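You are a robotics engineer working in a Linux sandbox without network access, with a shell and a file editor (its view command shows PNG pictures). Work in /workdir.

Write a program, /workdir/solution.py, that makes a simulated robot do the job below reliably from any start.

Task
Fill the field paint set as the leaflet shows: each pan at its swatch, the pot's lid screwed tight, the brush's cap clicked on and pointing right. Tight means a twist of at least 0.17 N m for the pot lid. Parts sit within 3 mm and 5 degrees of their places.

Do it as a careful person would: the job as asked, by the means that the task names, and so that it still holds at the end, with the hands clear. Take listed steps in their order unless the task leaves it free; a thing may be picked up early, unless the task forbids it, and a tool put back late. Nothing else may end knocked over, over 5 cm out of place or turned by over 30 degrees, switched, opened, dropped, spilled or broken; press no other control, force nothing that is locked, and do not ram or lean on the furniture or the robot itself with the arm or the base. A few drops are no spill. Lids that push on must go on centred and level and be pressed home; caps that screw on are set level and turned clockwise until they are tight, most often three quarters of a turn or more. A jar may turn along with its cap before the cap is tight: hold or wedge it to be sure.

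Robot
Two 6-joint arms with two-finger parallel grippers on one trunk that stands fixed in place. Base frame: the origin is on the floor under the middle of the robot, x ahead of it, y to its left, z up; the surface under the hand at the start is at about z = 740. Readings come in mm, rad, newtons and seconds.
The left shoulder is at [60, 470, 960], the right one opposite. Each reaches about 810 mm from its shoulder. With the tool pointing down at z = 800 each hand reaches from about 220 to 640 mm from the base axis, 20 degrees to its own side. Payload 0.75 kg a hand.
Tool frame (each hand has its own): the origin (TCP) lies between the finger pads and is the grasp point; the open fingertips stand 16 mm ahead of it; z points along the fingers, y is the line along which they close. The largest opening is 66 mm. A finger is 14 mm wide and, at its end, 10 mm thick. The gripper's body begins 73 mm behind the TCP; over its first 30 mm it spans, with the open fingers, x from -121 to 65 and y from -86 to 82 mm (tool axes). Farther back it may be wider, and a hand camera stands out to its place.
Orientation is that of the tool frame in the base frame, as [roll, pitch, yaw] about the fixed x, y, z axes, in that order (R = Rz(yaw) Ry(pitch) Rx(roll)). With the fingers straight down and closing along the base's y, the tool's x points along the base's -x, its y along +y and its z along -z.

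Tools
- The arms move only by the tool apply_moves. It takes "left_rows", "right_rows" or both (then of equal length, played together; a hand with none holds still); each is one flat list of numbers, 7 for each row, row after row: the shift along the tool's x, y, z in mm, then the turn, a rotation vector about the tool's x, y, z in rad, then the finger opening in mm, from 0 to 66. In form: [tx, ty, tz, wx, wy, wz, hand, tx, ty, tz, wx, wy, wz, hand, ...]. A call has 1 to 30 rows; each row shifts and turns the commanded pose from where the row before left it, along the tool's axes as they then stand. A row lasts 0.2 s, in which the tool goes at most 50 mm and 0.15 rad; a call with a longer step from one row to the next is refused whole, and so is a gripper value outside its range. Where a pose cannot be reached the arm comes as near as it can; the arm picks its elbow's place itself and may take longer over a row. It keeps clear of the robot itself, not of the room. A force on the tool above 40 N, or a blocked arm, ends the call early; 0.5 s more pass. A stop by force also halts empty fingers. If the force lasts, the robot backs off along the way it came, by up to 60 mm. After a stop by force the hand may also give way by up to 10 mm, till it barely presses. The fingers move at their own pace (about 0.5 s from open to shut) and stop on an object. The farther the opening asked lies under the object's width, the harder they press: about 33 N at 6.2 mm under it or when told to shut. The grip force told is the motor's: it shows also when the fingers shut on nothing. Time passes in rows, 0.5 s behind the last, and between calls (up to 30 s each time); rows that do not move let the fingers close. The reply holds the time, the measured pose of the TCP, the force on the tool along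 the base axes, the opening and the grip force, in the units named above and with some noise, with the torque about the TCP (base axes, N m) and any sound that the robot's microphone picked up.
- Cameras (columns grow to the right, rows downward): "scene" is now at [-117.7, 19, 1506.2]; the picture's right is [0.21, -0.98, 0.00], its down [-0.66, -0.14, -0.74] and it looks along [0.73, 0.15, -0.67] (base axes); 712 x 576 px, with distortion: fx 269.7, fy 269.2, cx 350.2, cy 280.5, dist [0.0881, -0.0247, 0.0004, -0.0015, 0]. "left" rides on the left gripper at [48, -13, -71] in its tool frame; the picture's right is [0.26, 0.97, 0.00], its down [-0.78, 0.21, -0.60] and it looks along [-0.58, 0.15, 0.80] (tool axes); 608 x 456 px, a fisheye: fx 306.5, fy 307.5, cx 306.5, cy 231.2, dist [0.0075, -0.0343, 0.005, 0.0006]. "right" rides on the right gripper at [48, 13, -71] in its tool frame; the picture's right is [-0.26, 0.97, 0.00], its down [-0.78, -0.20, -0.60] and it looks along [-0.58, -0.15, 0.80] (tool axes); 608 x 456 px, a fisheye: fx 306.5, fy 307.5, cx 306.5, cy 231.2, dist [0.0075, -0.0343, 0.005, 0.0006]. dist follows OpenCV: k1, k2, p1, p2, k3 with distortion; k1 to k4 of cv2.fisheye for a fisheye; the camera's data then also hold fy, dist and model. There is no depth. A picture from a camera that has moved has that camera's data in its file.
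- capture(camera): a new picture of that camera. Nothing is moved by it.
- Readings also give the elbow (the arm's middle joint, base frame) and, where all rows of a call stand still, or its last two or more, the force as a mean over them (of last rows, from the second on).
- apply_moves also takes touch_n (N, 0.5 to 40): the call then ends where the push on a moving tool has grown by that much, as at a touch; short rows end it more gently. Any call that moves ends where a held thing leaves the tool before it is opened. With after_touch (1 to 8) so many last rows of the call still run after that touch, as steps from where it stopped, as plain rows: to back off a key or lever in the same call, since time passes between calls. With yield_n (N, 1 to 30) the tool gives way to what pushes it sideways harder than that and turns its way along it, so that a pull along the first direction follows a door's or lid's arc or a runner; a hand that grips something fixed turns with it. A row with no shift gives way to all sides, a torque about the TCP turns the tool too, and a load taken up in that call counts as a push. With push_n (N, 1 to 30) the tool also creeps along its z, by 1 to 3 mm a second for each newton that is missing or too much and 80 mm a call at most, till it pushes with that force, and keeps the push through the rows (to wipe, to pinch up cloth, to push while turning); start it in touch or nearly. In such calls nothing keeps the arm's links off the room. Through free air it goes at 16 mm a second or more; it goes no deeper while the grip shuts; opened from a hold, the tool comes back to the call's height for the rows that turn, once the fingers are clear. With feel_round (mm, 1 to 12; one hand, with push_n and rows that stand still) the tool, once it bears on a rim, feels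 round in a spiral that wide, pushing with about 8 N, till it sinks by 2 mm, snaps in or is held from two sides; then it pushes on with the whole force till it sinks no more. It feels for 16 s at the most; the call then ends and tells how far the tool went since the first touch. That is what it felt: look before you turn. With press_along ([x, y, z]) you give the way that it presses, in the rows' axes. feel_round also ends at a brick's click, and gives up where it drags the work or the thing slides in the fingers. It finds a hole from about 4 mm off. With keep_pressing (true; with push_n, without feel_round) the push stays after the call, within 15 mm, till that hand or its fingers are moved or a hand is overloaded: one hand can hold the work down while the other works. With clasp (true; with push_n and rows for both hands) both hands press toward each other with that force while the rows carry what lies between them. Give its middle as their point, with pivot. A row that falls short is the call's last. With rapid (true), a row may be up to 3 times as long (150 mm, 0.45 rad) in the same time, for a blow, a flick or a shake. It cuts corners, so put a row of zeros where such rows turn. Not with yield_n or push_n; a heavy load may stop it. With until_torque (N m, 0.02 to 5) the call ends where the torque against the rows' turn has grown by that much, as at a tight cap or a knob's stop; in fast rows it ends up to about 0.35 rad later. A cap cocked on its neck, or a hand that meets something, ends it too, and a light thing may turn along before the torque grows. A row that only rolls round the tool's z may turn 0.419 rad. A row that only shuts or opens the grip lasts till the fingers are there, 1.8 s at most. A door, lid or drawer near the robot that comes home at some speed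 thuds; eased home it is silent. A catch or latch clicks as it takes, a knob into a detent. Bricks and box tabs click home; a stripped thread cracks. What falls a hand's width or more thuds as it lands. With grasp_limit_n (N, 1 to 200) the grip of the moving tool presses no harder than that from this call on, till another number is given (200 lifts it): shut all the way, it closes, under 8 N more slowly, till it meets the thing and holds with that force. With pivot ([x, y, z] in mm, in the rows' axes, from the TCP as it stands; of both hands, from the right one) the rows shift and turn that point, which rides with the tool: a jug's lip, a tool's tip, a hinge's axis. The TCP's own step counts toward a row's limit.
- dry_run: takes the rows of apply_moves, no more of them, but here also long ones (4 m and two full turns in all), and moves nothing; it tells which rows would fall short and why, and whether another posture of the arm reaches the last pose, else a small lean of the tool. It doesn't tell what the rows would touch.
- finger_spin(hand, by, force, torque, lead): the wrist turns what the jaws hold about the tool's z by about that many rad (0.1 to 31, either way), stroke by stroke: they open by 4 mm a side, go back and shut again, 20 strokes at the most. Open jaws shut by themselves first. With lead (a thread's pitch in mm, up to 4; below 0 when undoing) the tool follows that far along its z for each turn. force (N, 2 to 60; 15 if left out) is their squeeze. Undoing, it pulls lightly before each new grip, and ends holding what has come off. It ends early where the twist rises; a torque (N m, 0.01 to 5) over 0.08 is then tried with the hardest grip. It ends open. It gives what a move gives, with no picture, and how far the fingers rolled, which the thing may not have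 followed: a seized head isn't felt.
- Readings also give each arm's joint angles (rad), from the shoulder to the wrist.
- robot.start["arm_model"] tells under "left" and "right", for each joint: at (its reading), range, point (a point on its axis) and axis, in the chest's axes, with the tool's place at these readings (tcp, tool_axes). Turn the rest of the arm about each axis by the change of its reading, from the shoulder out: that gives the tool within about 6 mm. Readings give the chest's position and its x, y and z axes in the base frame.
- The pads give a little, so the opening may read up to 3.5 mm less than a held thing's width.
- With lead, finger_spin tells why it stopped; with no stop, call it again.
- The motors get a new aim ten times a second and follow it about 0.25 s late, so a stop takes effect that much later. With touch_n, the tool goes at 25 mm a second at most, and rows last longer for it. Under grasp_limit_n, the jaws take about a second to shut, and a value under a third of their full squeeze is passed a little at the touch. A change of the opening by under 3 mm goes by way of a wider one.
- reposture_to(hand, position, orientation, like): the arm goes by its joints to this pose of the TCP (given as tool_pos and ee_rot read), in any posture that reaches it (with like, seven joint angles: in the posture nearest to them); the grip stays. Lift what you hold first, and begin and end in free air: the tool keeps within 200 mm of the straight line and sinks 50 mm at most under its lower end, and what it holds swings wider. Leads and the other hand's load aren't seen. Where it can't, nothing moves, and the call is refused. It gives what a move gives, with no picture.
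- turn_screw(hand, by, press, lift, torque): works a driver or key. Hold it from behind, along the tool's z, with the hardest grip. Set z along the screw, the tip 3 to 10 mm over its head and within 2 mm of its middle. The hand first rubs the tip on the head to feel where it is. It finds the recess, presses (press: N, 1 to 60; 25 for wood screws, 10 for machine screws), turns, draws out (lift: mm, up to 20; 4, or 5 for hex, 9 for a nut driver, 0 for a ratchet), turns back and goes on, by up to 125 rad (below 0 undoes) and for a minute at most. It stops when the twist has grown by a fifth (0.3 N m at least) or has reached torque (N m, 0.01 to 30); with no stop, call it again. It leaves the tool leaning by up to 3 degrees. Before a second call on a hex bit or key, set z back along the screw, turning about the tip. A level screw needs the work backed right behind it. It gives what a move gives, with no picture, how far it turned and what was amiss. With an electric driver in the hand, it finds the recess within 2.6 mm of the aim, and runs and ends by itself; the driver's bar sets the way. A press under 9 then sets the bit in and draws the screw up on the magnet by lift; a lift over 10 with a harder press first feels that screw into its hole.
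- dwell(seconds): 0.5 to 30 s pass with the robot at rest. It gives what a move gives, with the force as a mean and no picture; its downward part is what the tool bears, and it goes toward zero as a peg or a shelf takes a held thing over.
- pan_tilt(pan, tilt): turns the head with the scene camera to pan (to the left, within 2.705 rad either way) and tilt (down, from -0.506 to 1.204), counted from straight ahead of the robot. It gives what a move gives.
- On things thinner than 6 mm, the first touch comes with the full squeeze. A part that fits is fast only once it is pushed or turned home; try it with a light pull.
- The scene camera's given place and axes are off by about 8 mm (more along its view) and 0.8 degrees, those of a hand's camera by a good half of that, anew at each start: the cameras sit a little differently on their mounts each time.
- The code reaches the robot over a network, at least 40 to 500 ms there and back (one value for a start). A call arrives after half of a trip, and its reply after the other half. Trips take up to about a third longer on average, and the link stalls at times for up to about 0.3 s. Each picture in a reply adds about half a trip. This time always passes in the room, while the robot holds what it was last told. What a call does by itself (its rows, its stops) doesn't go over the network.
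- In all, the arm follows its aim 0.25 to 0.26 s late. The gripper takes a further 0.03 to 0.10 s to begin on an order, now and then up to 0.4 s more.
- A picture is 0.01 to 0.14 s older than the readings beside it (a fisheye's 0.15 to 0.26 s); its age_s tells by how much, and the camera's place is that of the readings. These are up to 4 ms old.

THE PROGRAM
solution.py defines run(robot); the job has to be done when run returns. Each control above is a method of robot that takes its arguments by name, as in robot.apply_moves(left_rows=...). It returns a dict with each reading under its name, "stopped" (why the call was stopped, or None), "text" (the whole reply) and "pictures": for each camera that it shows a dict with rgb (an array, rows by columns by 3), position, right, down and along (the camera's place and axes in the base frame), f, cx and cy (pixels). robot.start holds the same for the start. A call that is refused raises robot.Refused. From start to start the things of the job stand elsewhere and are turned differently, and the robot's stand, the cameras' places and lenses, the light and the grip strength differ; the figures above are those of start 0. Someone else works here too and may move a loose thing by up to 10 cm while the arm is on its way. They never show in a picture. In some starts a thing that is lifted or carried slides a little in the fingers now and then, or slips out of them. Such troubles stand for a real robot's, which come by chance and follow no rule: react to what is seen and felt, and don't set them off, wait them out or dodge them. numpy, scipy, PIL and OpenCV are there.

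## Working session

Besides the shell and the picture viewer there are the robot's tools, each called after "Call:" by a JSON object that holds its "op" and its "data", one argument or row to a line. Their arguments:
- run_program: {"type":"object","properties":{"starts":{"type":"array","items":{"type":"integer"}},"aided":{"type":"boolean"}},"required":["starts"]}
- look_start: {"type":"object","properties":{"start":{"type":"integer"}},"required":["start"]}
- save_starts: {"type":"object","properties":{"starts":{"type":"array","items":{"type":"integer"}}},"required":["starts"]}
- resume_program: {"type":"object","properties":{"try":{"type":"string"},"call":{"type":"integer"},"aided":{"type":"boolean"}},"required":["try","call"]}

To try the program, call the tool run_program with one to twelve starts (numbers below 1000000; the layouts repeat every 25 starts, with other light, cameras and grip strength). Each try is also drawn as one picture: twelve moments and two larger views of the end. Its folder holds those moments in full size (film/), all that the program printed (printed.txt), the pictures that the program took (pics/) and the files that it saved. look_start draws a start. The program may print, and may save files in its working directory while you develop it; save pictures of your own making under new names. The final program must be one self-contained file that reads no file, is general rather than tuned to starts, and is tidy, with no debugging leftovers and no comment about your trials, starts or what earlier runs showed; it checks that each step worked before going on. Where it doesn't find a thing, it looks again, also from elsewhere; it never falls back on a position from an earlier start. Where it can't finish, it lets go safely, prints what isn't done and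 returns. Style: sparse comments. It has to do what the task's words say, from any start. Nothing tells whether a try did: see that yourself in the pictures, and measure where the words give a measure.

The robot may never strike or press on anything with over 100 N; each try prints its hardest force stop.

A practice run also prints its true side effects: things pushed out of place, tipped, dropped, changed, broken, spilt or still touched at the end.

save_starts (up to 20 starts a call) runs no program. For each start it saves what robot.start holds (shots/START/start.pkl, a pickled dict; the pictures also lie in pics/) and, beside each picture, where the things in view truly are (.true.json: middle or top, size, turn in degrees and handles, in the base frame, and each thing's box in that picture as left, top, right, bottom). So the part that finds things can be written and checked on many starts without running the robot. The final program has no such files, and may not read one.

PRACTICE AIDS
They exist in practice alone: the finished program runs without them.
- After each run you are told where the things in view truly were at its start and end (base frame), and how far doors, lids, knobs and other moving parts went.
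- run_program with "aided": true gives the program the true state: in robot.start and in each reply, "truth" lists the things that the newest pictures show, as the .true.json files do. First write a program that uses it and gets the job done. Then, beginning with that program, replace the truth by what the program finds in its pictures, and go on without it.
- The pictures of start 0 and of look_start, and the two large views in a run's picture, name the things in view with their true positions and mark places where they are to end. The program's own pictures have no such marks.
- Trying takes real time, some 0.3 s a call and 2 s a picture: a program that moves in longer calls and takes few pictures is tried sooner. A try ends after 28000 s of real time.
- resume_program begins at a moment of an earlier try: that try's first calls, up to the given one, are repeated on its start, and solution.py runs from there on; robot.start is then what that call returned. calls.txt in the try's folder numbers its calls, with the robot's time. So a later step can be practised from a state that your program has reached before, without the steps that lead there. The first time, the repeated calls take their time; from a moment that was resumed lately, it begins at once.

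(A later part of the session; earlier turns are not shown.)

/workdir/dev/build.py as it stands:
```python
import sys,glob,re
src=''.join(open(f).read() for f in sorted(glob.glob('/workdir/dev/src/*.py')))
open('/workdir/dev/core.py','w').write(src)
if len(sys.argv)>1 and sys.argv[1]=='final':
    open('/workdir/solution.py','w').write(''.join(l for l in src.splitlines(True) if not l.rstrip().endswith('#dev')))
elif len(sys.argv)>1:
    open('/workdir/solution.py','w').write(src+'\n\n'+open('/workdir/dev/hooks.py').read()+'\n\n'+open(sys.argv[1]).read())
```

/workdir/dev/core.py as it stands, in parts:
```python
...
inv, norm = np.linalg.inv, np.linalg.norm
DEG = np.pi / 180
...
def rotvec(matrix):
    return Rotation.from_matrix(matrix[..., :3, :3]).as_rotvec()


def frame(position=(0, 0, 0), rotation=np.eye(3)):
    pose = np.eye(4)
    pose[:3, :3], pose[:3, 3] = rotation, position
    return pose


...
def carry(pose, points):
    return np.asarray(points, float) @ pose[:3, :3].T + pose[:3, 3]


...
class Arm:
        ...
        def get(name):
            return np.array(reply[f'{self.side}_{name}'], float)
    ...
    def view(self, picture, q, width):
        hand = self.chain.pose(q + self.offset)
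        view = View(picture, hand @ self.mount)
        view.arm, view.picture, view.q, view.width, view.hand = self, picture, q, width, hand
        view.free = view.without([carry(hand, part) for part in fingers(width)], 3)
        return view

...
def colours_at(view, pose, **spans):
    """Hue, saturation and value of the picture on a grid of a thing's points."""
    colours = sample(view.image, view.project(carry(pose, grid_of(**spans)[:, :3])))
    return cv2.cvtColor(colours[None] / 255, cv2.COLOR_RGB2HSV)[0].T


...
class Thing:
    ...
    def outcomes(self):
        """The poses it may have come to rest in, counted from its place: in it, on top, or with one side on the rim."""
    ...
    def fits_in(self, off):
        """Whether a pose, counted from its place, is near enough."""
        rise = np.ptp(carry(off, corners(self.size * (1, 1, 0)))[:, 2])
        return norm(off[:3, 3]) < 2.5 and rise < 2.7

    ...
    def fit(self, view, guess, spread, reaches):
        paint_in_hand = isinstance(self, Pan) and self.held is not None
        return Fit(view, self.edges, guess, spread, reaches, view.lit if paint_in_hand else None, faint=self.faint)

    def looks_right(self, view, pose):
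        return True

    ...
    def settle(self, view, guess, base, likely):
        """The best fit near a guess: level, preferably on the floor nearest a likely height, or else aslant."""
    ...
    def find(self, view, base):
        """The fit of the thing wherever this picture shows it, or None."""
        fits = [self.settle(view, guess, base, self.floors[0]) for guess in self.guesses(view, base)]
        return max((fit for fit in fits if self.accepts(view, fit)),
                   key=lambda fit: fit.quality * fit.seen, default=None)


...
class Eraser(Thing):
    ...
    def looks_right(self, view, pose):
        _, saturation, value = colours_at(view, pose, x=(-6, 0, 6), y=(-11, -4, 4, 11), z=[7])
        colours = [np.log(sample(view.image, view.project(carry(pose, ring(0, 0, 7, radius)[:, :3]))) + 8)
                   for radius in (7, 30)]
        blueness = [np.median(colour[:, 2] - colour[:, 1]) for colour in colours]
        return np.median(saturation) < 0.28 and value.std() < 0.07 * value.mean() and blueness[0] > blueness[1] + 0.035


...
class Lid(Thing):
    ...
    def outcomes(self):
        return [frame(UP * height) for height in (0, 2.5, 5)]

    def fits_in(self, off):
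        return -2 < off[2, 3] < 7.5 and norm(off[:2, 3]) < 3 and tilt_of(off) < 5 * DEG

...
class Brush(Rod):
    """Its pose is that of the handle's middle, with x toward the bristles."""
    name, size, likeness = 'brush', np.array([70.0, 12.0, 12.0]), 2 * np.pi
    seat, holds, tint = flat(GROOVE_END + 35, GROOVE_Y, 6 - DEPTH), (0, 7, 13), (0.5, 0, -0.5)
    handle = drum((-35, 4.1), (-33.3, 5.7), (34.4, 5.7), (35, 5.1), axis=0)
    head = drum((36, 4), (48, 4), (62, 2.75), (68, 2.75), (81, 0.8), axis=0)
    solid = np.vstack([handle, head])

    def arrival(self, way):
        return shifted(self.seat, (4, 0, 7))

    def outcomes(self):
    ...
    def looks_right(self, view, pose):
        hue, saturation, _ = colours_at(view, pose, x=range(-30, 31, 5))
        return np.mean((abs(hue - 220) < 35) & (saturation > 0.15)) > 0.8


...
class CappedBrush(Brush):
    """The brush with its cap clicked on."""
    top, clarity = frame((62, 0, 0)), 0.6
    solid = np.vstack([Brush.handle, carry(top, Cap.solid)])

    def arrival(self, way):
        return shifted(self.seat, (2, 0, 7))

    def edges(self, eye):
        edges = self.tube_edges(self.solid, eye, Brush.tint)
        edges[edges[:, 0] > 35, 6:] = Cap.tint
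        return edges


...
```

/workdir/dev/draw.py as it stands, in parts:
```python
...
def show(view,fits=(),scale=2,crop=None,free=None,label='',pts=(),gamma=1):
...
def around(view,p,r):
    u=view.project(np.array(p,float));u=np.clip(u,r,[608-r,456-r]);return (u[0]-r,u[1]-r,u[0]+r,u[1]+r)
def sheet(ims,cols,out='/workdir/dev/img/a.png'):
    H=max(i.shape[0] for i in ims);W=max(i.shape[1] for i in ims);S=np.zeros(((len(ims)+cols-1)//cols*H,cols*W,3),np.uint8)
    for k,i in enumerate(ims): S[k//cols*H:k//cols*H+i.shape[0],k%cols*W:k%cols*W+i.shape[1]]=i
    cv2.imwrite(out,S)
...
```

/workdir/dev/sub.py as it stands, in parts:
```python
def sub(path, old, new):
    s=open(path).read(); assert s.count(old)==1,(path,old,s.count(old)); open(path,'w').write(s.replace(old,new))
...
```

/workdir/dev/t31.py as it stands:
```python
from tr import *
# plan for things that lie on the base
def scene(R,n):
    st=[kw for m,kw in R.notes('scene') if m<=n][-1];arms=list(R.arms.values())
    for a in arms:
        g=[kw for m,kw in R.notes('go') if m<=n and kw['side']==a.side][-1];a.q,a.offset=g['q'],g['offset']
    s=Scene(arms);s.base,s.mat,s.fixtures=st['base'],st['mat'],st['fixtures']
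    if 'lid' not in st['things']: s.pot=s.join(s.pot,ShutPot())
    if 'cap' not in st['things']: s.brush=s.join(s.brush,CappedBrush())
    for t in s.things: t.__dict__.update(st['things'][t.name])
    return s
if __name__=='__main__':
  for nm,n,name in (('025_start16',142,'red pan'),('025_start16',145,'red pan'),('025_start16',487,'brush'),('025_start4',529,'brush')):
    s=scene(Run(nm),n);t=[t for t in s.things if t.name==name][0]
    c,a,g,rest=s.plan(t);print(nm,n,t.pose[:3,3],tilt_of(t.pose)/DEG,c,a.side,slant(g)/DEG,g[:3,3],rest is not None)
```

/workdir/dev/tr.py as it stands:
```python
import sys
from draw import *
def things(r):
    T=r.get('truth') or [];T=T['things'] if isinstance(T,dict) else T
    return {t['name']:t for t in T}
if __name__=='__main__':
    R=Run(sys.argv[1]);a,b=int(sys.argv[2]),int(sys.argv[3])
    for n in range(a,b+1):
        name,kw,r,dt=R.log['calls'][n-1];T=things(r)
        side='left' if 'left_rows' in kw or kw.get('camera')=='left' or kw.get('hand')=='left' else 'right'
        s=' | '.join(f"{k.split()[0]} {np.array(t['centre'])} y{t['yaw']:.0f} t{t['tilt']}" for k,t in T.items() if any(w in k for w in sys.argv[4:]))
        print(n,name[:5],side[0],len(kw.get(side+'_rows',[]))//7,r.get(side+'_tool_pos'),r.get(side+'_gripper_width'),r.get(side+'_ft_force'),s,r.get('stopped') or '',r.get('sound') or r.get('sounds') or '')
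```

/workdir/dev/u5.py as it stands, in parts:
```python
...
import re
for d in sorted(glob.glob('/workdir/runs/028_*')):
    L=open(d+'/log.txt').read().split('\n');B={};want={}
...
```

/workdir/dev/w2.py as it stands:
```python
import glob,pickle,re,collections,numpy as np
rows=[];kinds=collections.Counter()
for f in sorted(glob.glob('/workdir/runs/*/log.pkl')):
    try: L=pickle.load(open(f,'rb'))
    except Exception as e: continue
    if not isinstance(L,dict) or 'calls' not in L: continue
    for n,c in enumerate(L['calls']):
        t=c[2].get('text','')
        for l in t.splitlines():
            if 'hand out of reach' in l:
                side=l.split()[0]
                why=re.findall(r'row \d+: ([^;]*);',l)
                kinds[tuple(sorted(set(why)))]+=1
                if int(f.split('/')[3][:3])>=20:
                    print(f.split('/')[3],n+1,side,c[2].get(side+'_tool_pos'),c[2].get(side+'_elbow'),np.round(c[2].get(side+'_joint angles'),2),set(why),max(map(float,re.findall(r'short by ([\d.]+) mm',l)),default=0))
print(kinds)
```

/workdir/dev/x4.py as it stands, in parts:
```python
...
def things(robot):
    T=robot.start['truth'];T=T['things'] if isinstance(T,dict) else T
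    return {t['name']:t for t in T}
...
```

Call:
{"op": "run_program", "data": {
  "starts": [220,245,120,123],
  "aided": true
}}

```text
start 220: the program ran to its end; ended at 386 s after 154 calls; force stops 0; side effects: none; picture: runs/037_start220/film.png
truly, at the start (base frame, mm): paint set base middle [342.0, 22.0, 760.0], turned -89.0 degrees; yellow full pan middle [536.0, 50.0, 757.0], turned -80.0 degrees; orange full pan middle [461.0, -42.0, 757.0], turned -155.0 degrees; red full pan middle [536.0, 102.0, 757.0], turned -103.0 degrees; pink full pan middle [522.0, -120.0, 757.0], turned 63.0 degrees; purple full pan middle [454.0, 20.0, 757.0], turned 23.0 degrees; blue full pan middle [538.0, -54.0, 757.0], turned -103.0 degrees; teal full pan middle [471.0, 128.0, 757.0], turned -80.0 degrees; green full pan middle [537.0, -2.0, 757.0], turned -85.0 degrees; brown full pan middle [471.0, 76.0, 757.0], turned -85.0 degrees; mixing plate middle [417.0, 289.0, 758.0], turned 143.0 degrees; grey eraser middle [419.0, -265.0, 755.0], turned -26.0 degrees; water pot middle [323.0, -146.0, 771.0], turned 14.0 degrees; pocket brush middle [328.0, 181.0, 765.0], turned -89.0 degrees; pot lid middle [414.0, -141.0, 757.0], turned -83.0 degrees; brush cap middle [321.0, 246.0, 765.0], turned -89.0 degrees
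truly, at the end (base frame, mm): paint set base middle [342.0, 21.0, 760.0], turned -89.0 degrees; yellow full pan middle [536.0, 50.0, 757.0], turned -80.0 degrees; orange full pan middle [462.0, -42.0, 757.0], turned -155.0 degrees; red full pan middle [536.0, 102.0, 757.0], turned -103.0 degrees; pink full pan middle [522.0, -120.0, 757.0], turned 63.0 degrees; purple full pan middle [454.0, 20.0, 757.0], turned 23.0 degrees; blue full pan middle [538.0, -54.0, 757.0], turned -103.0 degrees; teal full pan middle [471.0, 127.0, 757.0], turned -80.0 degrees; green full pan middle [537.0, -2.0, 757.0], turned -85.0 degrees; brown full pan middle [471.0, 75.0, 757.0], turned -85.0 degrees; mixing plate middle [417.0, 289.0, 758.0], turned 143.0 degrees; grey eraser middle [419.0, -265.0, 755.0], turned -26.0 degrees; water pot middle [315.0, -55.0, 784.0], turned 22.0 degrees; pocket brush middle [272.0, -17.0, 770.0], turned -179.0 degrees; pot lid middle [414.0, -141.0, 757.0], turned -83.0 degrees; brush cap middle [273.0, -57.0, 770.0], turned -179.0 degrees
ok True

start 245: the program ran to its end; ended at 367 s after 134 calls; force stops 0; side effects: none; picture: runs/037_start245/film.png
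truly, at the start (base frame, mm): paint set base middle [342.0, 22.0, 760.0], turned -89.0 degrees; yellow full pan middle [536.0, 50.0, 757.0], turned -80.0 degrees; orange full pan middle [461.0, -42.0, 757.0], turned -155.0 degrees; red full pan middle [536.0, 102.0, 757.0], turned -103.0 degrees; pink full pan middle [522.0, -120.0, 757.0], turned 63.0 degrees; purple full pan middle [454.0, 20.0, 757.0], turned 23.0 degrees; blue full pan middle [538.0, -54.0, 757.0], turned -103.0 degrees; teal full pan middle [471.0, 128.0, 757.0], turned -80.0 degrees; green full pan middle [537.0, -2.0, 757.0], turned -85.0 degrees; brown full pan middle [471.0, 76.0, 757.0], turned -85.0 degrees; mixing plate middle [417.0, 289.0, 758.0], turned 143.0 degrees; grey eraser middle [419.0, -265.0, 755.0], turned -26.0 degrees; water pot middle [323.0, -146.0, 771.0], turned 14.0 degrees; pocket brush middle [328.0, 181.0, 765.0], turned -89.0 degrees; pot lid middle [414.0, -141.0, 757.0], turned -83.0 degrees; brush cap middle [321.0, 246.0, 765.0], turned -89.0 degrees
truly, at the end (base frame, mm): paint set base middle [344.0, 20.0, 760.0], turned -88.0 degrees; yellow full pan middle [537.0, 50.0, 757.0], turned -80.0 degrees; orange full pan middle [462.0, -42.0, 757.0], turned -155.0 degrees; red full pan middle [536.0, 102.0, 757.0], turned -103.0 degrees; pink full pan middle [522.0, -120.0, 757.0], turned 63.0 degrees; purple full pan middle [454.0, 20.0, 757.0], turned 23.0 degrees; blue full pan middle [538.0, -54.0, 757.0], turned -103.0 degrees; teal full pan middle [471.0, 127.0, 757.0], turned -80.0 degrees; green full pan middle [537.0, -2.0, 757.0], turned -85.0 degrees; brown full pan middle [471.0, 75.0, 757.0], turned -85.0 degrees; mixing plate middle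 [417.0, 289.0, 758.0], turned 143.0 degrees; grey eraser middle [419.0, -265.0, 755.0], turned -26.0 degrees; water pot middle [319.0, -58.0, 784.0], turned 11.0 degrees; pocket brush middle [275.0, -20.0, 770.0], turned -178.0 degrees; pot lid middle [414.0, -141.0, 757.0], turned -83.0 degrees; brush cap middle [276.0, -59.0, 770.0], turned -178.0 degrees
ok True

start 120: the program ran to its end; ended at 374 s after 135 calls; force stops 0; side effects: none; picture: runs/037_start120/film.png
truly, at the start (base frame, mm): paint set base middle [342.0, 22.0, 760.0], turned -89.0 degrees; yellow full pan middle [536.0, 50.0, 757.0], turned -80.0 degrees; orange full pan middle [461.0, -42.0, 757.0], turned -155.0 degrees; red full pan middle [536.0, 102.0, 757.0], turned -103.0 degrees; pink full pan middle [522.0, -120.0, 757.0], turned 63.0 degrees; purple full pan middle [454.0, 20.0, 757.0], turned 23.0 degrees; blue full pan middle [538.0, -54.0, 757.0], turned -103.0 degrees; teal full pan middle [471.0, 127.0, 757.0], turned -80.0 degrees; green full pan middle [537.0, -2.0, 757.0], turned -85.0 degrees; brown full pan middle [471.0, 75.0, 757.0], turned -85.0 degrees; mixing plate middle [417.0, 289.0, 758.0], turned 143.0 degrees; grey eraser middle [419.0, -265.0, 755.0], turned -26.0 degrees; water pot middle [323.0, -146.0, 771.0], turned 14.0 degrees; pocket brush middle [328.0, 181.0, 765.0], turned -89.0 degrees; pot lid middle [413.0, -141.0, 757.0], turned -83.0 degrees; brush cap middle [321.0, 246.0, 765.0], turned -89.0 degrees
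truly, at the end (base frame, mm): paint set base middle [342.0, 21.0, 760.0], turned -89.0 degrees; yellow full pan middle [537.0, 50.0, 757.0], turned -80.0 degrees; orange full pan middle [462.0, -42.0, 757.0], turned -155.0 degrees; red full pan middle [536.0, 102.0, 757.0], turned -103.0 degrees; pink full pan middle [522.0, -120.0, 757.0], turned 63.0 degrees; purple full pan middle [454.0, 20.0, 757.0], turned 23.0 degrees; blue full pan middle [538.0, -54.0, 757.0], turned -103.0 degrees; teal full pan middle [471.0, 127.0, 757.0], turned -80.0 degrees; green full pan middle [537.0, -2.0, 757.0], turned -85.0 degrees; brown full pan middle [471.0, 75.0, 757.0], turned -85.0 degrees; mixing plate middle [417.0, 289.0, 758.0], turned 143.0 degrees; grey eraser middle [419.0, -266.0, 755.0], turned -26.0 degrees; water pot middle [315.0, -55.0, 784.0], turned 19.0 degrees; pocket brush middle [272.0, -17.0, 770.0], turned -179.0 degrees; pot lid middle [414.0, -142.0, 757.0], turned -83.0 degrees; brush cap middle [273.0, -56.0, 770.0], turned -179.0 degrees
ok True

start 123: the program ran to its end; ended at 340 s after 138 calls; force stops 0; side effects: none; picture: runs/037_start123/film.png
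truly, at the start (base frame, mm): paint set base middle [384.0, -31.0, 760.0], turned -88.0 degrees; yellow full pan middle [578.0, 2.0, 757.0], turned -79.0 degrees; orange full pan middle [506.0, -106.0, 757.0], turned 170.0 degrees; red full pan middle [589.0, 48.0, 757.0], turned 153.0 degrees; pink full pan middle [475.0, -175.0, 757.0], turned -22.0 degrees; purple full pan middle [533.0, -33.0, 757.0], turned -138.0 degrees; blue full pan middle [609.0, -143.0, 757.0], turned 2.0 degrees; teal full pan middle [510.0, 78.0, 757.0], turned -79.0 degrees; green full pan middle [580.0, -50.0, 757.0], turned -84.0 degrees; brown full pan middle [512.0, 26.0, 757.0], turned -84.0 degrees; mixing plate middle [525.0, 158.0, 758.0], turned -179.0 degrees; grey eraser middle [541.0, -315.0, 755.0], turned 48.0 degrees; water pot middle [294.0, -272.0, 771.0], turned 29.0 degrees; pocket brush middle [366.0, 127.0, 765.0], turned -88.0 degrees; pot lid middle [440.0, -274.0, 757.0], turned 67.0 degrees; brush cap middle [357.0, 192.0, 765.0], turned -88.0 degrees
truly, at the end (base frame, mm): paint set base middle [383.0, -33.0, 760.0], turned -88.0 degrees; yellow full pan middle [578.0, 2.0, 757.0], turned -79.0 degrees; orange full pan middle [506.0, -106.0, 757.0], turned 170.0 degrees; red full pan middle [589.0, 47.0, 757.0], turned 153.0 degrees; pink full pan middle [475.0, -175.0, 757.0], turned -22.0 degrees; purple full pan middle [533.0, -33.0, 757.0], turned -138.0 degrees; blue full pan middle [609.0, -143.0, 757.0], turned 2.0 degrees; teal full pan middle [510.0, 77.0, 757.0], turned -79.0 degrees; green full pan middle [580.0, -50.0, 757.0], turned -84.0 degrees; brown full pan middle [512.0, 25.0, 757.0], turned -84.0 degrees; mixing plate middle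 [525.0, 158.0, 758.0], turned -179.0 degrees; grey eraser middle [541.0, -316.0, 755.0], turned 48.0 degrees; water pot middle [358.0, -110.0, 784.0], turned 29.0 degrees; pocket brush middle [313.0, -73.0, 770.0], turned -178.0 degrees; pot lid middle [440.0, -275.0, 757.0], turned 67.0 degrees; brush cap middle [315.0, -112.0, 770.0], turned -178.0 degrees
ok True
```

```bash
cd /workdir/runs; for d in 037_*; do echo "== $d"; grep -E "TROUBLE|STOPPED|slide|plan cap|sits|seek|set down" $d/log.txt | cut -c1-80 ; done | head -100; cd ../dev;  export OMP_NUM_THREADS=1 OPENBLAS_NUM_THREADS=1; sed -i 's/>=20/>=37/' w2.py; timeout 300 python3 w2.py; python3 build.py final; python3 lint.py; cp -r src src_038; cp ../solution.py final_038.py; wc ../solution.py
```

```text
== 037_start120
 56  178s   sits pot [-0.17 -0.17  0.38] [ 0.42 -0.01  0.1 ] 0.90 1.00 56
 75  217s   sits brush [4.45 0.74 0.1 ] [ 0.01  0.55 -0.17] 0.86 1.00 75
 77  227s   plan cap left 15.14 lean 0.00 skew 0.00 [400.27 190.71]
 79  237s   plan cap left 13.32 lean 0.00 skew 0.00 [400.27 190.71]
 86  249s   set down cap [400.27 190.71 757.  ] 22.50
 93  265s   plan cap left 6.62 lean 16.00 skew 0.00 None
 95  269s   plan cap left 4.89 lean 16.00 skew 0.00 None
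105  296s     slide 56 [1.   0.59 1.6 ] [0. 0. 0.] base [342.0, 22.0, 760.0] y-8
106  298s     slide 56 [1.31 0.61 1.31] [ 0.   -0.35 -1.12] base [342.0, 22.0, 7
107  302s     slide 50 [ 1.83 -0.66  0.44] [ 0.   -0.72 -2.04] base [342.0, 22.0
108  306s     slide 42 [ 3.1  -0.52  0.23] [ 0.   -0.33 -2.34] base [342.0, 22.0
109  310s     slide 34 [ 1.5  -0.2   0.41] [ 0.   -0.02 -2.5 ] base [342.0, 22.0
110  314s     slide 26 [ 2.6  -0.68  0.18] [ 0.    0.1  -2.79] base [342.0, 22.0
118  341s   sits brush [2.08 0.68 0.08] [ 0.02 -1.04 -0.09] 0.92 1.00 118
118  342s   sits cap [29.64  0.42 -0.02] [-0.06 -0.35  0.44] 0.88 1.00 118
134  422s   sits pot [-0.06  0.14  0.39] [ 0.85 -0.23  0.34] 0.84 0.86 134
134  422s   sits brush [-0.63  0.53  0.39] [ 0.06 -0.62 -0.02] 0.95 1.00 134
== 037_start123
 60  168s   sits pot [0.   0.17 0.43] [ 0.12  0.3  -0.53] 0.98 1.00 60
 77  199s   sits brush [ 0.4  -0.84  0.51] [ 0.2  -2.61 -0.34] 0.83 1.00 77
 79  208s   plan cap left 20.02 lean 0.00 skew 0.00 [408.66 135.28]
 81  219s   plan cap left 18.19 lean 0.00 skew 0.00 [408.66 135.28]
 86  228s   set down cap [408.66 135.28 757.  ] -112.50
 93  243s   plan cap right 10.70 lean 31.00 skew 0.00 None
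 96  253s   plan cap right 8.49 lean 31.00 skew 0.00 None
105  274s     slide 56 [ 1.56 -0.74 -1.47] [0. 0. 0.] base [383.0, -33.0, 760.0]
106  275s     slide 56 [0.48 0.37 0.46] [0.   0.44 1.03] base [383.0, -33.0, 760
107  277s     slide 50 [ 0.65 -0.46 -0.24] [0.   0.22 0.7 ] base [383.0, -33.0, 
108  279s     slide 42 [ 1.73  0.05 -0.35] [0.   0.5  0.87] base [383.0, -33.0, 
109  282s     slide 34 [ 1.11 -0.69 -0.35] [0.   0.47 1.12] base [383.0, -33.0, 
110  285s     slide 26 [ 1.69  0.13 -0.15] [0.   0.88 1.37] base [383.0, -33.0, 
119  311s   sits brush [-1.45 -0.29  0.06] [ 0.14 -1.02  0.79] 0.94 1.00 119
119  311s   sits cap [27.59  0.2  -0.03] [-0.09 -0.24  0.17] 0.82 1.00 119
135  373s   sits pot [0.19 0.3  0.44] [ 0.43 -0.04 -0.07] 0.90 0.84 135
135  373s   sits brush [-0.91 -0.62  0.21] [-0.09 -1.45 -0.23] 0.92 1.00 135
== 037_start220
 54  161s   sits pot [-0.25 -0.57  1.97] [ 0.26  1.48 -0.67] 0.86 1.00 54
 70  191s   sits brush [-0.07 -0.24  0.76] [ 0.18 -3.88 -0.85] 0.69 1.00 70
 72  195s   seek brush
 76  205s   seek brush
108  267s   sits brush [2.52 0.33 0.08] [-0.13 -0.07  0.4 ] 0.78 1.00 108
111  275s   plan cap left 9.40 lean 16.00 skew 0.00 None
113  280s   plan cap left 7.60 lean 16.00 skew 0.00 None
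124  308s     slide 56 [0.82 0.73 2.  ] [0. 0. 0.] base [342.0, 22.0, 760.0] y-8
125  311s     slide 56 [ 0.46  0.04 -0.18] [ 0.   -0.44 -1.4 ] base [342.0, 22.0
126  314s     slide 50 [ 1.23 -0.42  0.52] [ 0.   -0.46 -1.28] base [342.0, 22.0
127  316s     slide 42 [ 1.14 -0.36  0.92] [ 0.   -0.21 -1.64] base [342.0, 22.0
128  319s     slide 34 [ 0.6   0.28 -0.07] [ 0.    0.01 -2.29] base [342.0, 22.0
129  323s     slide 26 [ 0.24  0.49 -0.36] [ 0.   -0.16 -2.24] base [342.0, 22.0
138  348s   sits brush [0.11 0.08 0.09] [-0.15 -1.22  0.13] 0.92 1.00 138
138  348s   sits cap [26.66  0.74  0.01] [ 0.16  0.45 -0.31] 0.92 1.00 138
153  411s   sits pot [ 0.06 -0.13  0.37] [ 0.45  0.03 -0.05] 0.89 0.83 153
153  411s   sits brush [-0.02  0.13  0.69] [0.08 0.28 0.25] 0.86 1.00 153
== 037_start245
 56  181s   sits pot [0.32 0.15 0.54] [0.13 0.42 0.07] 0.94 1.00 56
 72  213s   sits brush [3.56 0.69 0.  ] [-0.08  1.71  0.09] 0.86 1.00 72
 74  224s   plan cap left 14.62 lean 0.00 skew 0.00 [424.71 172.43]
 76  234s   plan cap left 12.87 lean 0.00 skew 0.00 [424.71 172.43]
 81  244s   set down cap [424.71 172.43 757.  ] -90.00
 88  259s   plan cap left 6.14 lean 16.00 skew 0.00 None
 90  263s   plan cap left 4.50 lean 16.00 skew 0.00 None
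102  288s     slide 56 [-0.61 -0.07  1.03] [0. 0. 0.] base [344.0, 20.0, 760.0] 
103  289s     slide 56 [1.42 0.18 0.68] [ 0.    0.04 -0.72] base [344.0, 20.0, 7
104  293s     slide 50 [ 0.34 -0.09  0.4 ] [ 0.   -0.06 -1.2 ] base [344.0, 20.0
105  296s     slide 42 [ 1.14 -0.07  0.44] [ 0.   -0.01 -1.48] base [344.0, 20.0
106  299s     slide 34 [0.91 0.3  0.13] [ 0.    0.03 -1.79] base [344.0, 20.0, 7
107  303s     slide 26 [1.58 0.17 0.24] [ 0.   -0.15 -1.88] base [344.0, 20.0, 7
115  331s   sits brush [1.05 0.67 0.08] [ 0.02 -1.19  0.05] 0.93 1.00 115
115  331s   sits cap [28.09 -0.72 -0.09] [ 0.01 -0.71 -0.55] 0.80 1.00 115
133  400s   sits pot [0.3  0.2  0.53] [0.19 0.41 0.18] 0.93 1.00 133
133  400s   sits brush [-0.34  0.74  0.53] [ 0.02 -0.06  0.02] 0.95 1.00 133
Counter({("the arm would meet the robot's body",): 4, ("the arm can't take that pose from this posture",): 1})
unused ['album', 'run', '_']
undefined []
calibrate {'album'}
long []
2140 lines
  2139  12012 100545 ../solution.py
```

```bash
cd /workdir/runs; sed -n '/^ 5[4-9] /,/^113 /p' 037_start220/log.txt | cut -c1-130 | grep -v "  base \[" | head -70; cd ../dev; export OMP_NUM_THREADS=1; timeout 100 python3 tr.py 037_start220 66 108 brush | cut -c1-200 | awk 'NR<8 || NR%4==0'
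```

```text
 54  161s   sits pot [-0.25 -0.57  1.97] [ 0.26  1.48 -0.67] 0.86 1.00 54
 54  161s == brush
 54  162s   plan brush left 3.20 lean 0.00 skew 0.00 None
 57  169s     spot brush [307.26 178.95 764.97] 1.50 0.14 0.94 1.00
 57  169s   plan brush left 1.20 lean 0.00 skew 0.00 None
 59  171s     at grip [0.93 0.78 1.21] -1.21 [0.6 0.  1.8]
 60  173s     width 10.40 12.00
 62  178s     held [-0.21 -0.09 -0.73] [ 0.03  1.8  -0.35] 0.87 0.44 62
 64  184s     held [ 0.03  0.08 -0.03] [-0.   -0.06  0.04] 0.87 0.44 64
 65  186s     aim [-0.05  0.27 -0.51] [-0.19 -0.14  0.27]
 66  187s     lay [ 17.65 -71.48   5.88] [ 0.09  0.14 -0.02]
 70  191s   sits brush [-0.07 -0.24  0.76] [ 0.18 -3.88 -0.85] 0.69 1.00 70
 70  191s == brush
 70  191s   plan brush left 11.14 lean 3.61 skew 0.00 None
 72  195s     spot brush [272.02   3.91 772.15] -88.37 0.23 0.81 1.00
 72  195s   seek brush
 74  201s   plan brush left 15.15 lean 0.01 skew 0.00 None
 76  205s     spot brush [272.08   3.78 773.01] 91.64 0.03 0.83 1.00
 76  205s   seek brush
 93  239s   plan brush right 12.63 lean 0.02 skew 0.00 None
 95  243s     spot brush [273.     0.58 771.62] -88.29 0.02 0.89 1.00
 95  244s   plan brush right 10.75 lean 0.02 skew 0.00 None
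 97  247s     at grip [ 1.21  0.01 -0.49] 0.49 [-2.3 -1.4  5.1]
 98  250s     width 10.60 12.00
100  254s     held [-0.01  0.38  0.09] [-0.01 -0.04  0.15] 0.71 0.39 100
102  257s     held [-0.01  0.06  0.02] [-0.    0.01 -0.08] 0.77 0.39 102
103  259s     aim [-0.54 -0.02  0.89] [ 0.02 -0.02 -0.32]
104  262s     lay [ 18.79 -71.22   3.08] [-0.06  0.19  0.35]
108  267s   sits brush [2.52 0.33 0.08] [-0.13 -0.07  0.4 ] 0.78 1.00 108
108  267s == cap
111  275s     spot cap [321.59 244.55 766.18] 1.20 0.42 0.97 1.00
111  275s mouth 0.19
111  275s   plan cap left 9.40 lean 16.00 skew 0.00 None
113  279s     spot cap [322.26 244.48 766.05] 1.38 0.38 0.96 1.00
66 apply l 5 [270.8, 1.3, 781.2] 10.4 [-1.3, 3.2, 1.1] pocket [271. -19. 775.] y-179 t88 | brush [321. 246. 765.] y-89 t90  
67 apply l 2 [271.5, 0.1, 781.6] 16.5 [-0.9, 2.8, 0.4] pocket [272. -19. 770.] y-179 t90 | brush [321. 246. 765.] y-89 t90  
68 apply l 4 [271.7, 0.0, 793.3] 16.5 [0.2, -1.0, -1.2] pocket [272. -19. 770.] y-179 t90 | brush [321. 246. 765.] y-89 t90  
69 apply l 4 [272.3, -0.8, 812.7] 66.0 [-0.6, 0.0, -1.5] pocket [272. -19. 770.] y-179 t90 | brush [321. 246. 765.] y-89 t90  
70 captu l 0 None None None pocket [272. -19. 770.] y-179 t90 | brush [321. 246. 765.] y-89 t90  
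71 apply l 4 [272.0, 3.4, 821.1] 66.0 [1.0, -1.9, -0.8] pocket [272. -19. 770.] y-179 t90 | brush [321. 246. 765.] y-89 t90  
72 captu l 0 None None None pocket [272. -19. 770.] y-179 t90 | brush [321. 246. 765.] y-89 t90  
73 apply l 13 [307.5, 20.4, 908.7] 66.0 [1.5, -2.1, -1.2] pocket [272. -19. 770.] y-179 t90 | brush [321. 246. 765.] y-89 t90  
77 apply l 15 [291.1, 19.0, 910.4] 66.0 [1.7, -4.2, -0.3] pocket [272. -19. 770.] y-179 t90 | brush [321. 246. 765.] y-89 t90  
81 apply l 11 [428.9, 26.4, 907.5] 66.0 [-5.9, 5.1, -1.4] pocket [272. -19. 770.] y-179 t90 | brush [321. 246. 765.] y-89 t90  
85 captu r 0 None None None pocket [272. -19. 770.] y-179 t90 | brush [321. 246. 765.] y-89 t90  
89 captu r 0 None None None pocket [272. -19. 770.] y-179 t90 | brush [321. 246. 765.] y-89 t90  
93 captu r 0 None None None pocket [272. -19. 770.] y-179 t90 | brush [321. 246. 765.] y-89 t90  
97 apply r 6 [273.2, -13.7, 787.6] 21.0 [-2.3, -1.4, 5.1] pocket [272. -19. 770.] y-179 t90 | brush [321. 246. 765.] y-89 t90  
101 apply r 4 [274.0, -14.6, 816.1] 10.6 [2.1, 4.0, -1.3] pocket [272. -20. 798.] y-179 t90 | brush [321. 246. 765.] y-89 t90  
105 apply r 2 [274.8, -15.6, 787.7] 15.4 [-1.5, -4.9, 2.2] pocket [272. -21. 770.] y-179 t90 | brush [321. 246. 765.] y-89 t90  
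```

```bash
cd /workdir/dev; export OMP_NUM_THREADS=1; cat draw.py | head -70; sed -n 150,262p src/e_things.py
```

```text
import cv2,numpy as np
from core import *
def show(view,fits=(),scale=2,crop=None,free=None,label='',pts=(),gamma=1):
    im=255*(view.image[:,:,::-1]/255)**gamma
    f=view.free if free is None else free
    im=im.astype(np.uint8).copy()
    x0,y0,x1,y1=crop or (0,0,608,456)
    x0,y0=max(0,int(x0)),max(0,int(y0));x1,y1=min(608,int(x1)),min(456,int(y1))
    im=cv2.resize(im[y0:y1,x0:x1],None,fx=scale,fy=scale,interpolation=cv2.INTER_CUBIC)
    fm=cv2.resize(f[y0:y1,x0:x1],(im.shape[1],im.shape[0]),interpolation=cv2.INTER_NEAREST)
    cv2.drawContours(im,cv2.findContours(fm,cv2.RETR_LIST,cv2.CHAIN_APPROX_NONE)[0],-1,(255,0,255),1)
    def dot(u,c,r=1.5): cv2.circle(im,tuple((((u-[x0,y0]+0.5)*scale-0.5)*8).round().astype(int).tolist()),int(r*8),c,-1,cv2.LINE_AA,3)
    for fit in fits:
        if fit is None or not hasattr(fit,'edges'): continue
        for u,g in zip(view.project(carry(fit.pose,fit.edges[:,:3])),fit.good): dot(u,(0,200,0) if g else (0,0,255),1.2)
    for p in pts:
        for u in view.project(np.atleast_2d(p)): dot(u,(255,255,0),1.2)
    im=im[::-1,::-1].copy()
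    cv2.putText(im,label,(4,14),0,0.5,(0,0,0),3);cv2.putText(im,label,(4,14),0,0.5,(0,255,255),1)
    return im
def around(view,p,r):
    u=view.project(np.array(p,float));u=np.clip(u,r,[608-r,456-r]);return (u[0]-r,u[1]-r,u[0]+r,u[1]+r)
def sheet(ims,cols,out='/workdir/dev/img/a.png'):
    H=max(i.shape[0] for i in ims);W=max(i.shape[1] for i in ims);S=np.zeros(((len(ims)+cols-1)//cols*H,cols*W,3),np.uint8)
    for k,i in enumerate(ims): S[k//cols*H:k//cols*H+i.shape[0],k%cols*W:k%cols*W+i.shape[1]]=i
    cv2.imwrite(out,S)
np.set_printoptions(precision=2,suppress=True,linewidth=170)
import pickle,glob
class Run:
    def __init__(s,name):
        s.dir=sorted(glob.glob(f'/workdir/runs/{name}*'))[0];s.log=pickle.load(open(s.dir+'/log.pkl','rb'));s.start=s.log['start']
        s.arms={h:Arm(s,h) for h in('left','right')}
        s.views={n-(s.log['calls'][n-1][0]!='capture'):kw for n,k,kw in s.log['notes'] if k=='view'}
        F=sorted((f for f in glob.glob(s.dir+'/pics/*.png') if not f.split('/')[-1].startswith('000')),key=lambda f:int(f.split('/')[-1].split('_')[0]))
        s.files=dict(zip([i+1 for i,c in enumerate(s.log['calls']) if c[0]=='capture'],F))
    def notes(s,kind): return [(n,kw) for n,k,kw in s.log['notes'] if k==kind]
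    def view(s,n,final=False):
        kw=s.views[n];a=s.arms[kw['side']];src=[k for k in s.views.values() if k['side']==kw['side']][-1] if final else kw
        a.offset,a.mount=src['offset'],frame((2.7*(int(s.dir.split('/')[-1][:3])<25),0,0))@src['mount']
        pic=dict(s.log['calls'][n-1][2]['pictures'][kw['side']]);pic['rgb']=cv2.imread(s.files[n])[:,:,::-1]
        v=a.view(pic,kw['q'],kw['width']);v.hand=v.pose@inv(a.mount);v.call=n;return v
        yield np.eye(4)
        yield from (frame((*2 * way, DEPTH)) for way in WAYS)
        for way in np.vstack([np.eye(3)[:2], -np.eye(3)[:2]]):
            length = self.size @ abs(way)
            low = -way * length / 2 - UP * self.size[2] / 2
            rotation = turn(np.cross(way, UP) * np.arcsin(DEPTH / (length - 1.5)))
            yield frame(low + 2 * way - rotation @ low, rotation)

    def fits_in(self, off):
        """Whether a pose, counted from its place, is near enough."""
        rise = np.ptp(carry(off, corners(self.size * (1, 1, 0)))[:, 2])
        return norm(off[:3, 3]) < 2.5 and rise < 2.7

    def fit_in_hand(self, view, held):
        """Its fit at a pose in the hand, or nearby if it has plainly slid between the pads."""
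        best = still = self.fit(view, view.hand @ held, (0.15, 0.15, 0.15, 0.004, 0.004, 0.004), (9, 6, 4, 3, 2, 2))
        jaw = np.abs(held[1, :3])
        for slide in ((0, 0, 0), (4, 0, 0), (-4, 0, 0), (0, 0, 4), (0, 0, -4), (4, 0, 6), (-4, 0, 6)):
            if best.share > 0.82:
                break
            fit = self.fit(view, view.hand @ shifted(held, slide), np.r_[2 - 1.5 * jaw, 0.02 + 0.06 * jaw],
                           (10, 7, 4, 3, 2, 2))
            best = max(best, fit, key=lambda f: f.quality + 0.12 * (f is still))
        return best

    def meets(self, scene):
        """The things that the hand may come close to as this one goes in."""
        return [self]

    def awkwardness(self, grips):
        return (np.maximum(0, slant(grips) - 0.35) / 0.12) ** 2 + (self.skew(grips) / 0.07) ** 2

    def fit(self, view, guess, spread, reaches):
        paint_in_hand = isinstance(self, Pan) and self.held is not None
        return Fit(view, self.edges, guess, spread, reaches, view.lit if paint_in_hand else None, faint=self.faint)

    def looks_right(self, view, pose):
        return True

    def guesses(self, view, base):
        """Where a plan of the picture is most like the thing's pattern."""
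        level = level_picture(view, MAT_Z + self.size[2] - 2)
        if level is None:
            return
        plan, free, places = level
        feature = self.feature(plan).astype(np.float32)
        weight = cv2.blur(free.astype(np.float32), (41, 41)) + 1e-6
        feature = cv2.GaussianBlur(np.where(free, feature, cv2.blur(feature * free, (41, 41)) / weight), (0, 0), 1)
        half = int(norm(self.size[:2]) / 2 / PIXEL) + 7
        x, y = np.meshgrid(*[np.arange(-half, half + 1) * PIXEL] * 2)
        yaws = np.arange(0, np.pi if self.period else 0.01, 5 / self.size.max())
        patterns = [self.pattern(x * np.cos(yaw) + y * np.sin(yaw), y * np.cos(yaw) - x * np.sin(yaw)) for yaw in yaws]
        scores = np.array([cv2.filter2D(feature, -1, pattern.astype(np.float32)) for pattern in patterns])
        best = scores.max(0) * free
        least = 0.5 * best.max()
        for _ in range(4):
            row, column = np.unravel_index(best.argmax(), best.shape)
            guess = flat(*places[row, column, :2], MAT_Z + self.size[2] / 2, yaws[scores[:, row, column].argmax()])
            if best[row, column] > least and self.looks_right(view, guess):
                yield from [guess, guess @ flat(0, 0, 0, np.pi)][:1 + (self.period > np.pi)]
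            cv2.circle(best, (int(column), int(row)), 12, 0, -1)

    def settle(self, view, guess, base, likely):
        """The best fit near a guess: level, preferably on the floor nearest a likely height, or else aslant."""
        top = np.array([0, 0, self.size[2] / 2 * self.flat_top])
        pixel = view.project(carry(guess, top))

        def resting(floor, tilt=(0, 0)):
            rotation = turn(UP * yaw_of(guess)) @ turn((*tilt, 0))
            return frame(view.on_level(pixel, floor + self.size[2] / 2 + top[2]) - rotation @ top, rotation)

        floors = [floor for floor in self.floors if (floor > MAT_Z + 10) == on_base(base, resting(floor))] or [MAT_Z]
        floors.sort(key=lambda floor: abs(floor - likely))
        fits = [self.fit(view, resting(floor), (5, 5, 1.2, 0.008, 0.008, 0.15), (7, 5, 3, 2, 2)) for floor in floors]
        vague = (norm(view.eye - guess[:3, 3]) / 450) ** 2
        level = max(fits, key=lambda fit: fit.quality + vague * (fit is fits[0]))
        if not 0.25 < level.quality < 0.85:
            return level
        fits = [self.fit(view, resting(np.mean(floors[:2]) + 2, tilt), (5, 5, 4, 0.1, 0.1, 0.15), (8, 5, 4, 3, 2, 2))
                for tilt in self.tilts]
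        favour = max(0.12, vague * self.accepts(view, level))
        return max([level] + fits, key=lambda fit: fit.quality + favour * (fit is level))

    def accepts(self, view, fit):
        place = fit.pose[:3, 3]
        return (fit.share > self.least and fit.share * fit.seen > self.least - 0.1
                and TABLE_Z - 5 < place[2] < BASE_Z + 50
                and view.covers(place) and self.looks_right(view, fit.pose))

    def find(self, view, base):
        """The fit of the thing wherever this picture shows it, or None."""
        fits = [self.settle(view, guess, base, self.floors[0]) for guess in self.guesses(view, base)]
        return max((fit for fit in fits if self.accepts(view, fit)),
                   key=lambda fit: fit.quality * fit.seen, default=None)


def contrast(inside, around):
    """A pattern that sums to the difference between two regions."""
    around = around & ~inside
    return inside / inside.sum() - around / around.sum()


class Pan(Thing):
    size = np.array([19.0, 30.0, 13.0])
    faint, clarity, skews = 12.0, 0.87, SKEWS

    def __init__(self, colour):
        self.name, self.colour = f'{colour} pan', colour
        lack = 1.1 - cv2.cvtColor(np.float32([[(HUES[colour], 0.85, 0.85)]]), cv2.COLOR_HSV2RGB)[0, 0]
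        self.marks = rectangle(0, 0, 6.5, 17.05, 28.05, lack / lack.sum(), step=1.5)
        super().__init__()

    def ways(self, scene):
```

```bash
cd /workdir/dev; export OMP_NUM_THREADS=1; cat > w10.py <<'EOF'
from t31 import *
R=Run('037_start220');ims=[]
for n in (70,72,76,108):
    v=R.view(n);th=Brush();s=scene(R,n);seat=s.base@th.seat
    fs=[th.fit(v,seat@o,th.leeway,(5,4,3,2,2)) for o in th.outcomes()]
    f=max(fs,key=lambda f:f.quality+0.04*th.fits_in(inv(seat)@f.pose));off=inv(seat)@f.pose
    g=th.settle(v,seat,s.base,764)
    print(n,off[:3,3],rotvec(off)/DEG,f.share,f.seen,'settle',g.share,g.seen,th.looks_right(v,g.pose),colours_at(v,g.pose,x=range(-30,31,10)).round(2).tolist()[:2])
    ims.append(show(v,[f],scale=2,crop=around(v,carry(seat,np.array([20,0,0.])),170),label=str(n)))
sheet(ims,2)
EOF
timeout 200 python3 w10.py
```

```text
70 [-0.07 -0.24  0.76] [ 0.18 -3.88 -0.85] 0.6858974358974359 1.0 settle 0.8098159509202454 1.0 False [[234.5, 237.83999633789062, 246.41000366210938, 263.510009765625, 270.4200134277344, 268.3599853515625, 250.2100067138672], [0.15000000596046448, 0.12999999523162842, 0.11999999731779099, 0.09000000357627869, 0.09000000357627869, 0.10999999940395355, 0.12999999523162842]]
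72 [ 2.73 -0.29  0.2 ] [ 0.23  1.29 -0.01] 0.7852760736196319 1.0 settle 0.8148148148148148 1.0 False [[244.66000366210938, 238.8300018310547, 250.8699951171875, 260.42999267578125, 271.0199890136719, 257.04998779296875, 251.74000549316406], [0.10999999940395355, 0.12999999523162842, 0.11999999731779099, 0.10999999940395355, 0.10000000149011612, 0.10000000149011612, 0.14000000059604645]]
76 [ 0.14 -0.23  0.51] [-0.28 -4.04 -0.98] 0.7115384615384616 1.0 settle 0.8074534161490683 1.0 False [[239.25, 244.32000732421875, 258.05999755859375, 266.82000732421875, 268.1499938964844, 259.8599853515625, 233.16000366210938], [0.12999999523162842, 0.12999999523162842, 0.10000000149011612, 0.10999999940395355, 0.10000000149011612, 0.10999999940395355, 0.12999999523162842]]
108 [2.52 0.33 0.08] [-0.13 -0.07  0.4 ] 0.7769230769230769 1.0 settle 0.7769230769230769 1.0 True [[220.0, 219.5, 221.0500030517578, 219.4600067138672, 219.10000610351562, 221.74000549316406, 221.42999267578125], [0.4300000071525574, 0.4000000059604645, 0.3799999952316284, 0.4300000071525574, 0.4099999964237213, 0.36000001430511475, 0.3799999952316284]]
```

View /workdir/dev/img/a.png

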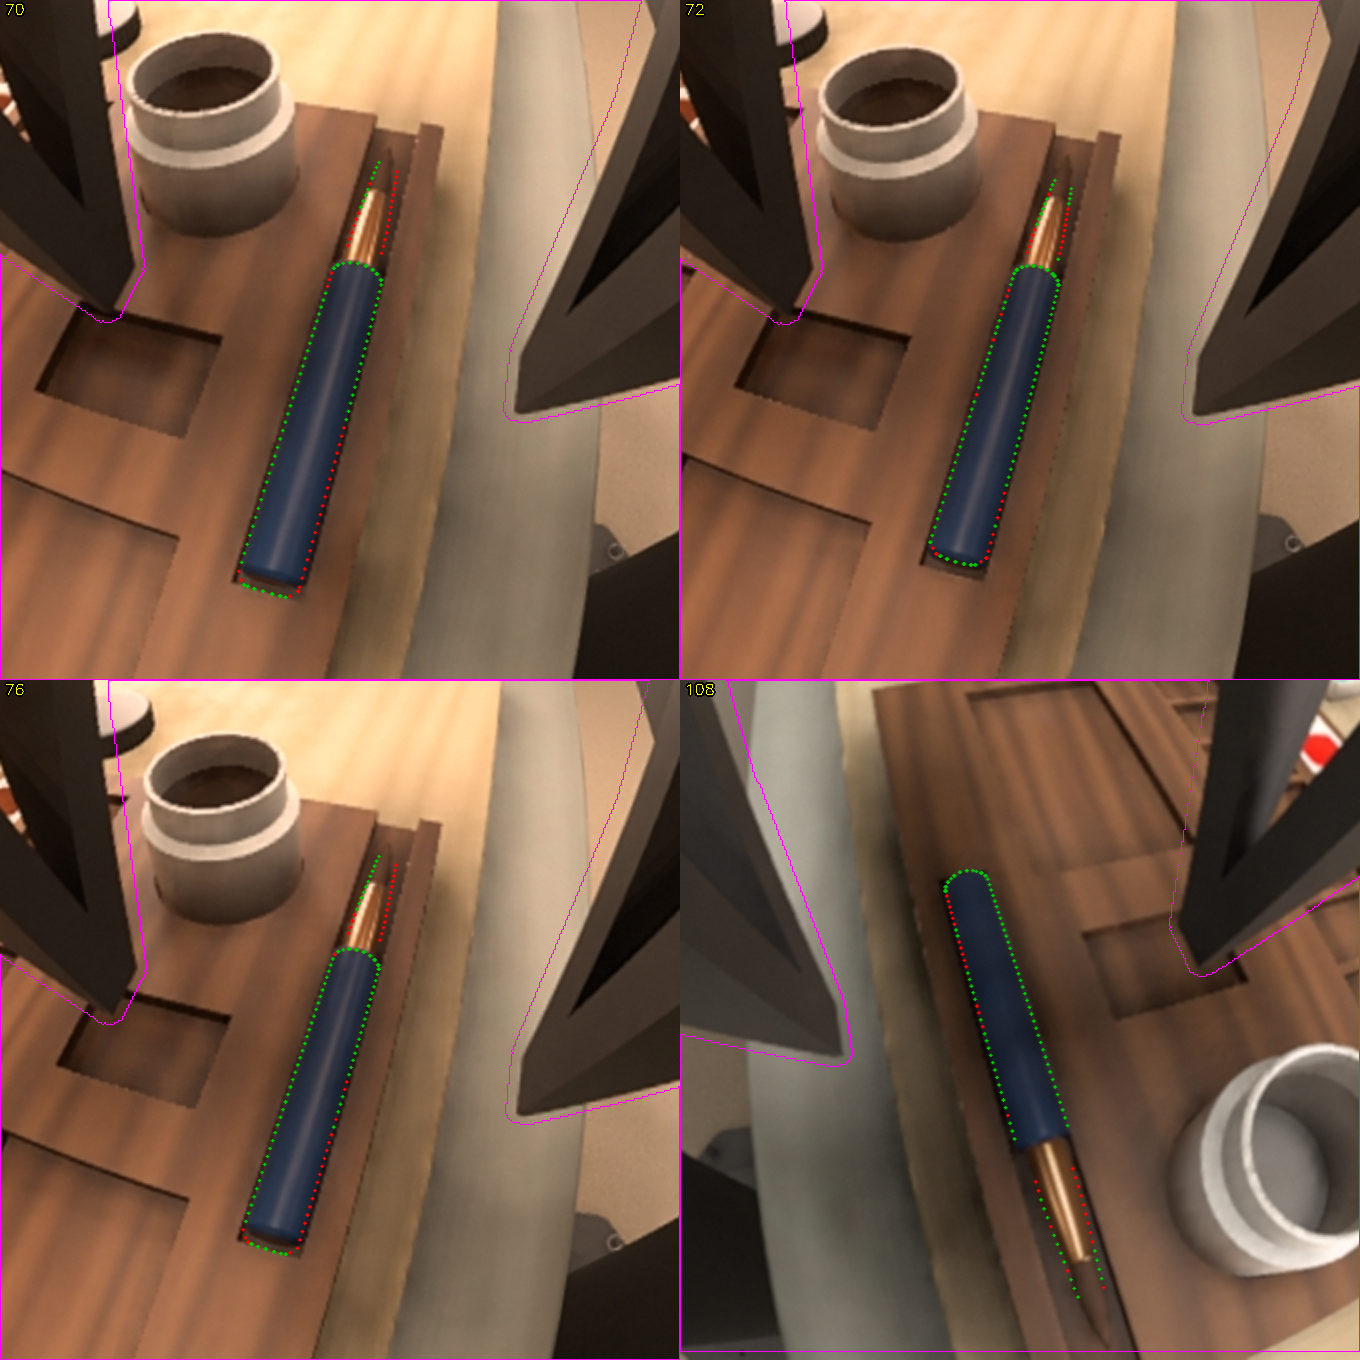

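```bash
cd /workdir/dev; export OMP_NUM_THREADS=1 OPENBLAS_NUM_THREADS=1; cat > ed5.py <<'EOF'
from sub import *
sub(E, """        hue, saturation, _ = colours_at(view, pose, x=range(-30, 31, 5))
        return np.mean((abs(hue - 220) < 35) & (saturation > 0.15)) > 0.8
""", """        hue, saturation, _ = colours_at(view, pose, x=range(-30, 31, 5), y=(-3, 0, 3))
        return ((abs(hue - 220) < 35) & (saturation > 0.15)).reshape(3, -1).any(0).mean() > 0.8
""")
sub(E, """    name, size, likeness = 'brush', np.array([70.0, 12.0, 12.0]), 2 * np.pi
""", """    name, size, likeness, clarity = 'brush', np.array([70.0, 12.0, 12.0]), 2 * np.pi, 0.6
""")
sub(E, """    top, clarity = frame((62, 0, 0)), 0.6
""", """    top = frame((62, 0, 0))
""")
EOF
python3 ed5.py; python3 build.py; grep -n "def grid_of" -A8 src/a_geometry.py; timeout 200 python3 w10.py | cut -c1-130
cat > w11.py <<'EOF'
from t31 import *
import core
new=Brush.looks_right
def old(self,view,pose):
    hue, saturation, _ = colours_at(view, pose, x=range(-30, 31, 5))
    return np.mean((abs(hue - 220) < 35) & (saturation > 0.15)) > 0.8
import collections;cnt=collections.Counter()
for d in sorted(glob.glob('/workdir/runs/03[57]_*')+glob.glob('/workdir/runs/028_*')):
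    R=Run(d.split('/')[-1]);T=things(R.start)
    ns=[n for n in R.views if n<45]
    for n in ns[1::2]:
        v=R.view(n,final=True);res=[]
        for f in (old,new):
            Brush.looks_right=f;fit=Brush().find(v,None)
            if fit is None: res.append('none');continue
            tb=T.get('pocket brush')
            if tb is None: res.append('?');continue
            c=carry(fit.pose,np.array([22.,0,0]));e=norm(c[:2]-tb['centre'][:2])
            res.append('good' if e<22 else 'BAD')
            if e>=22: print(d[-12:],n,f.__name__,c,tb['centre'],fit.share)
        cnt[tuple(res)]+=1
print(cnt)
EOF
timeout 570 python3 w11.py
```

```text
70 [-0.07 -0.24  0.76] [ 0.18 -3.88 -0.85] 0.6858974358974359 1.0 settle 0.8098159509202454 1.0 True [[234.5, 237.83999633789062, 
72 [ 2.73 -0.29  0.2 ] [ 0.23  1.29 -0.01] 0.7852760736196319 1.0 settle 0.8148148148148148 1.0 True [[244.66000366210938, 238.830
76 [ 0.14 -0.23  0.51] [-0.28 -4.04 -0.98] 0.7115384615384616 1.0 settle 0.8074534161490683 1.0 True [[239.25, 244.32000732421875,
108 [2.52 0.33 0.08] [-0.13 -0.07  0.4 ] 0.7769230769230769 1.0 settle 0.7769230769230769 1.0 True [[220.0, 219.5, 221.05000305175Traceback (most recent call last):
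    m, n = a.shape[-2:]
    ^^^^
ValueError: not enough values to unpack (expected 2, got 0)

During handling of the above exception, another exception occurred:

Traceback (most recent call last):
  File "/workdir/dev/w11.py", line 14, in <module>
    Brush.looks_right=f;fit=Brush().find(v,None)
                            ~~~~~~~~~~~~^^^^^^^^
  File "/workdir/dev/core.py", line 986, in find
    fits = [self.settle(view, guess, base, self.floors[0]) for guess in self.guesses(view, base)]
            ~~~~~~~~~~~^^^^^^^^^^^^^^^^^^^^^^^^^^^^^^^^^^^
  File "/workdir/dev/core.py", line 966, in settle
    floors = [floor for floor in self.floors if (floor > MAT_Z + 10) == on_base(base, resting(floor))] or [MAT_Z]
                                                                        ~~~~~~~^^^^^^^^^^^^^^^^^^^^^^
  File "/workdir/dev/core.py", line 600, in on_base
    return (np.abs(carry(inv(base), pose[:3, 3])[:2]) < BASE_SIZE[:2] / 2).all()
                         ~~~^^^^^^
numpy.linalg.LinAlgError: 0-dimensional array given. Array must be at least two-dimensional
```

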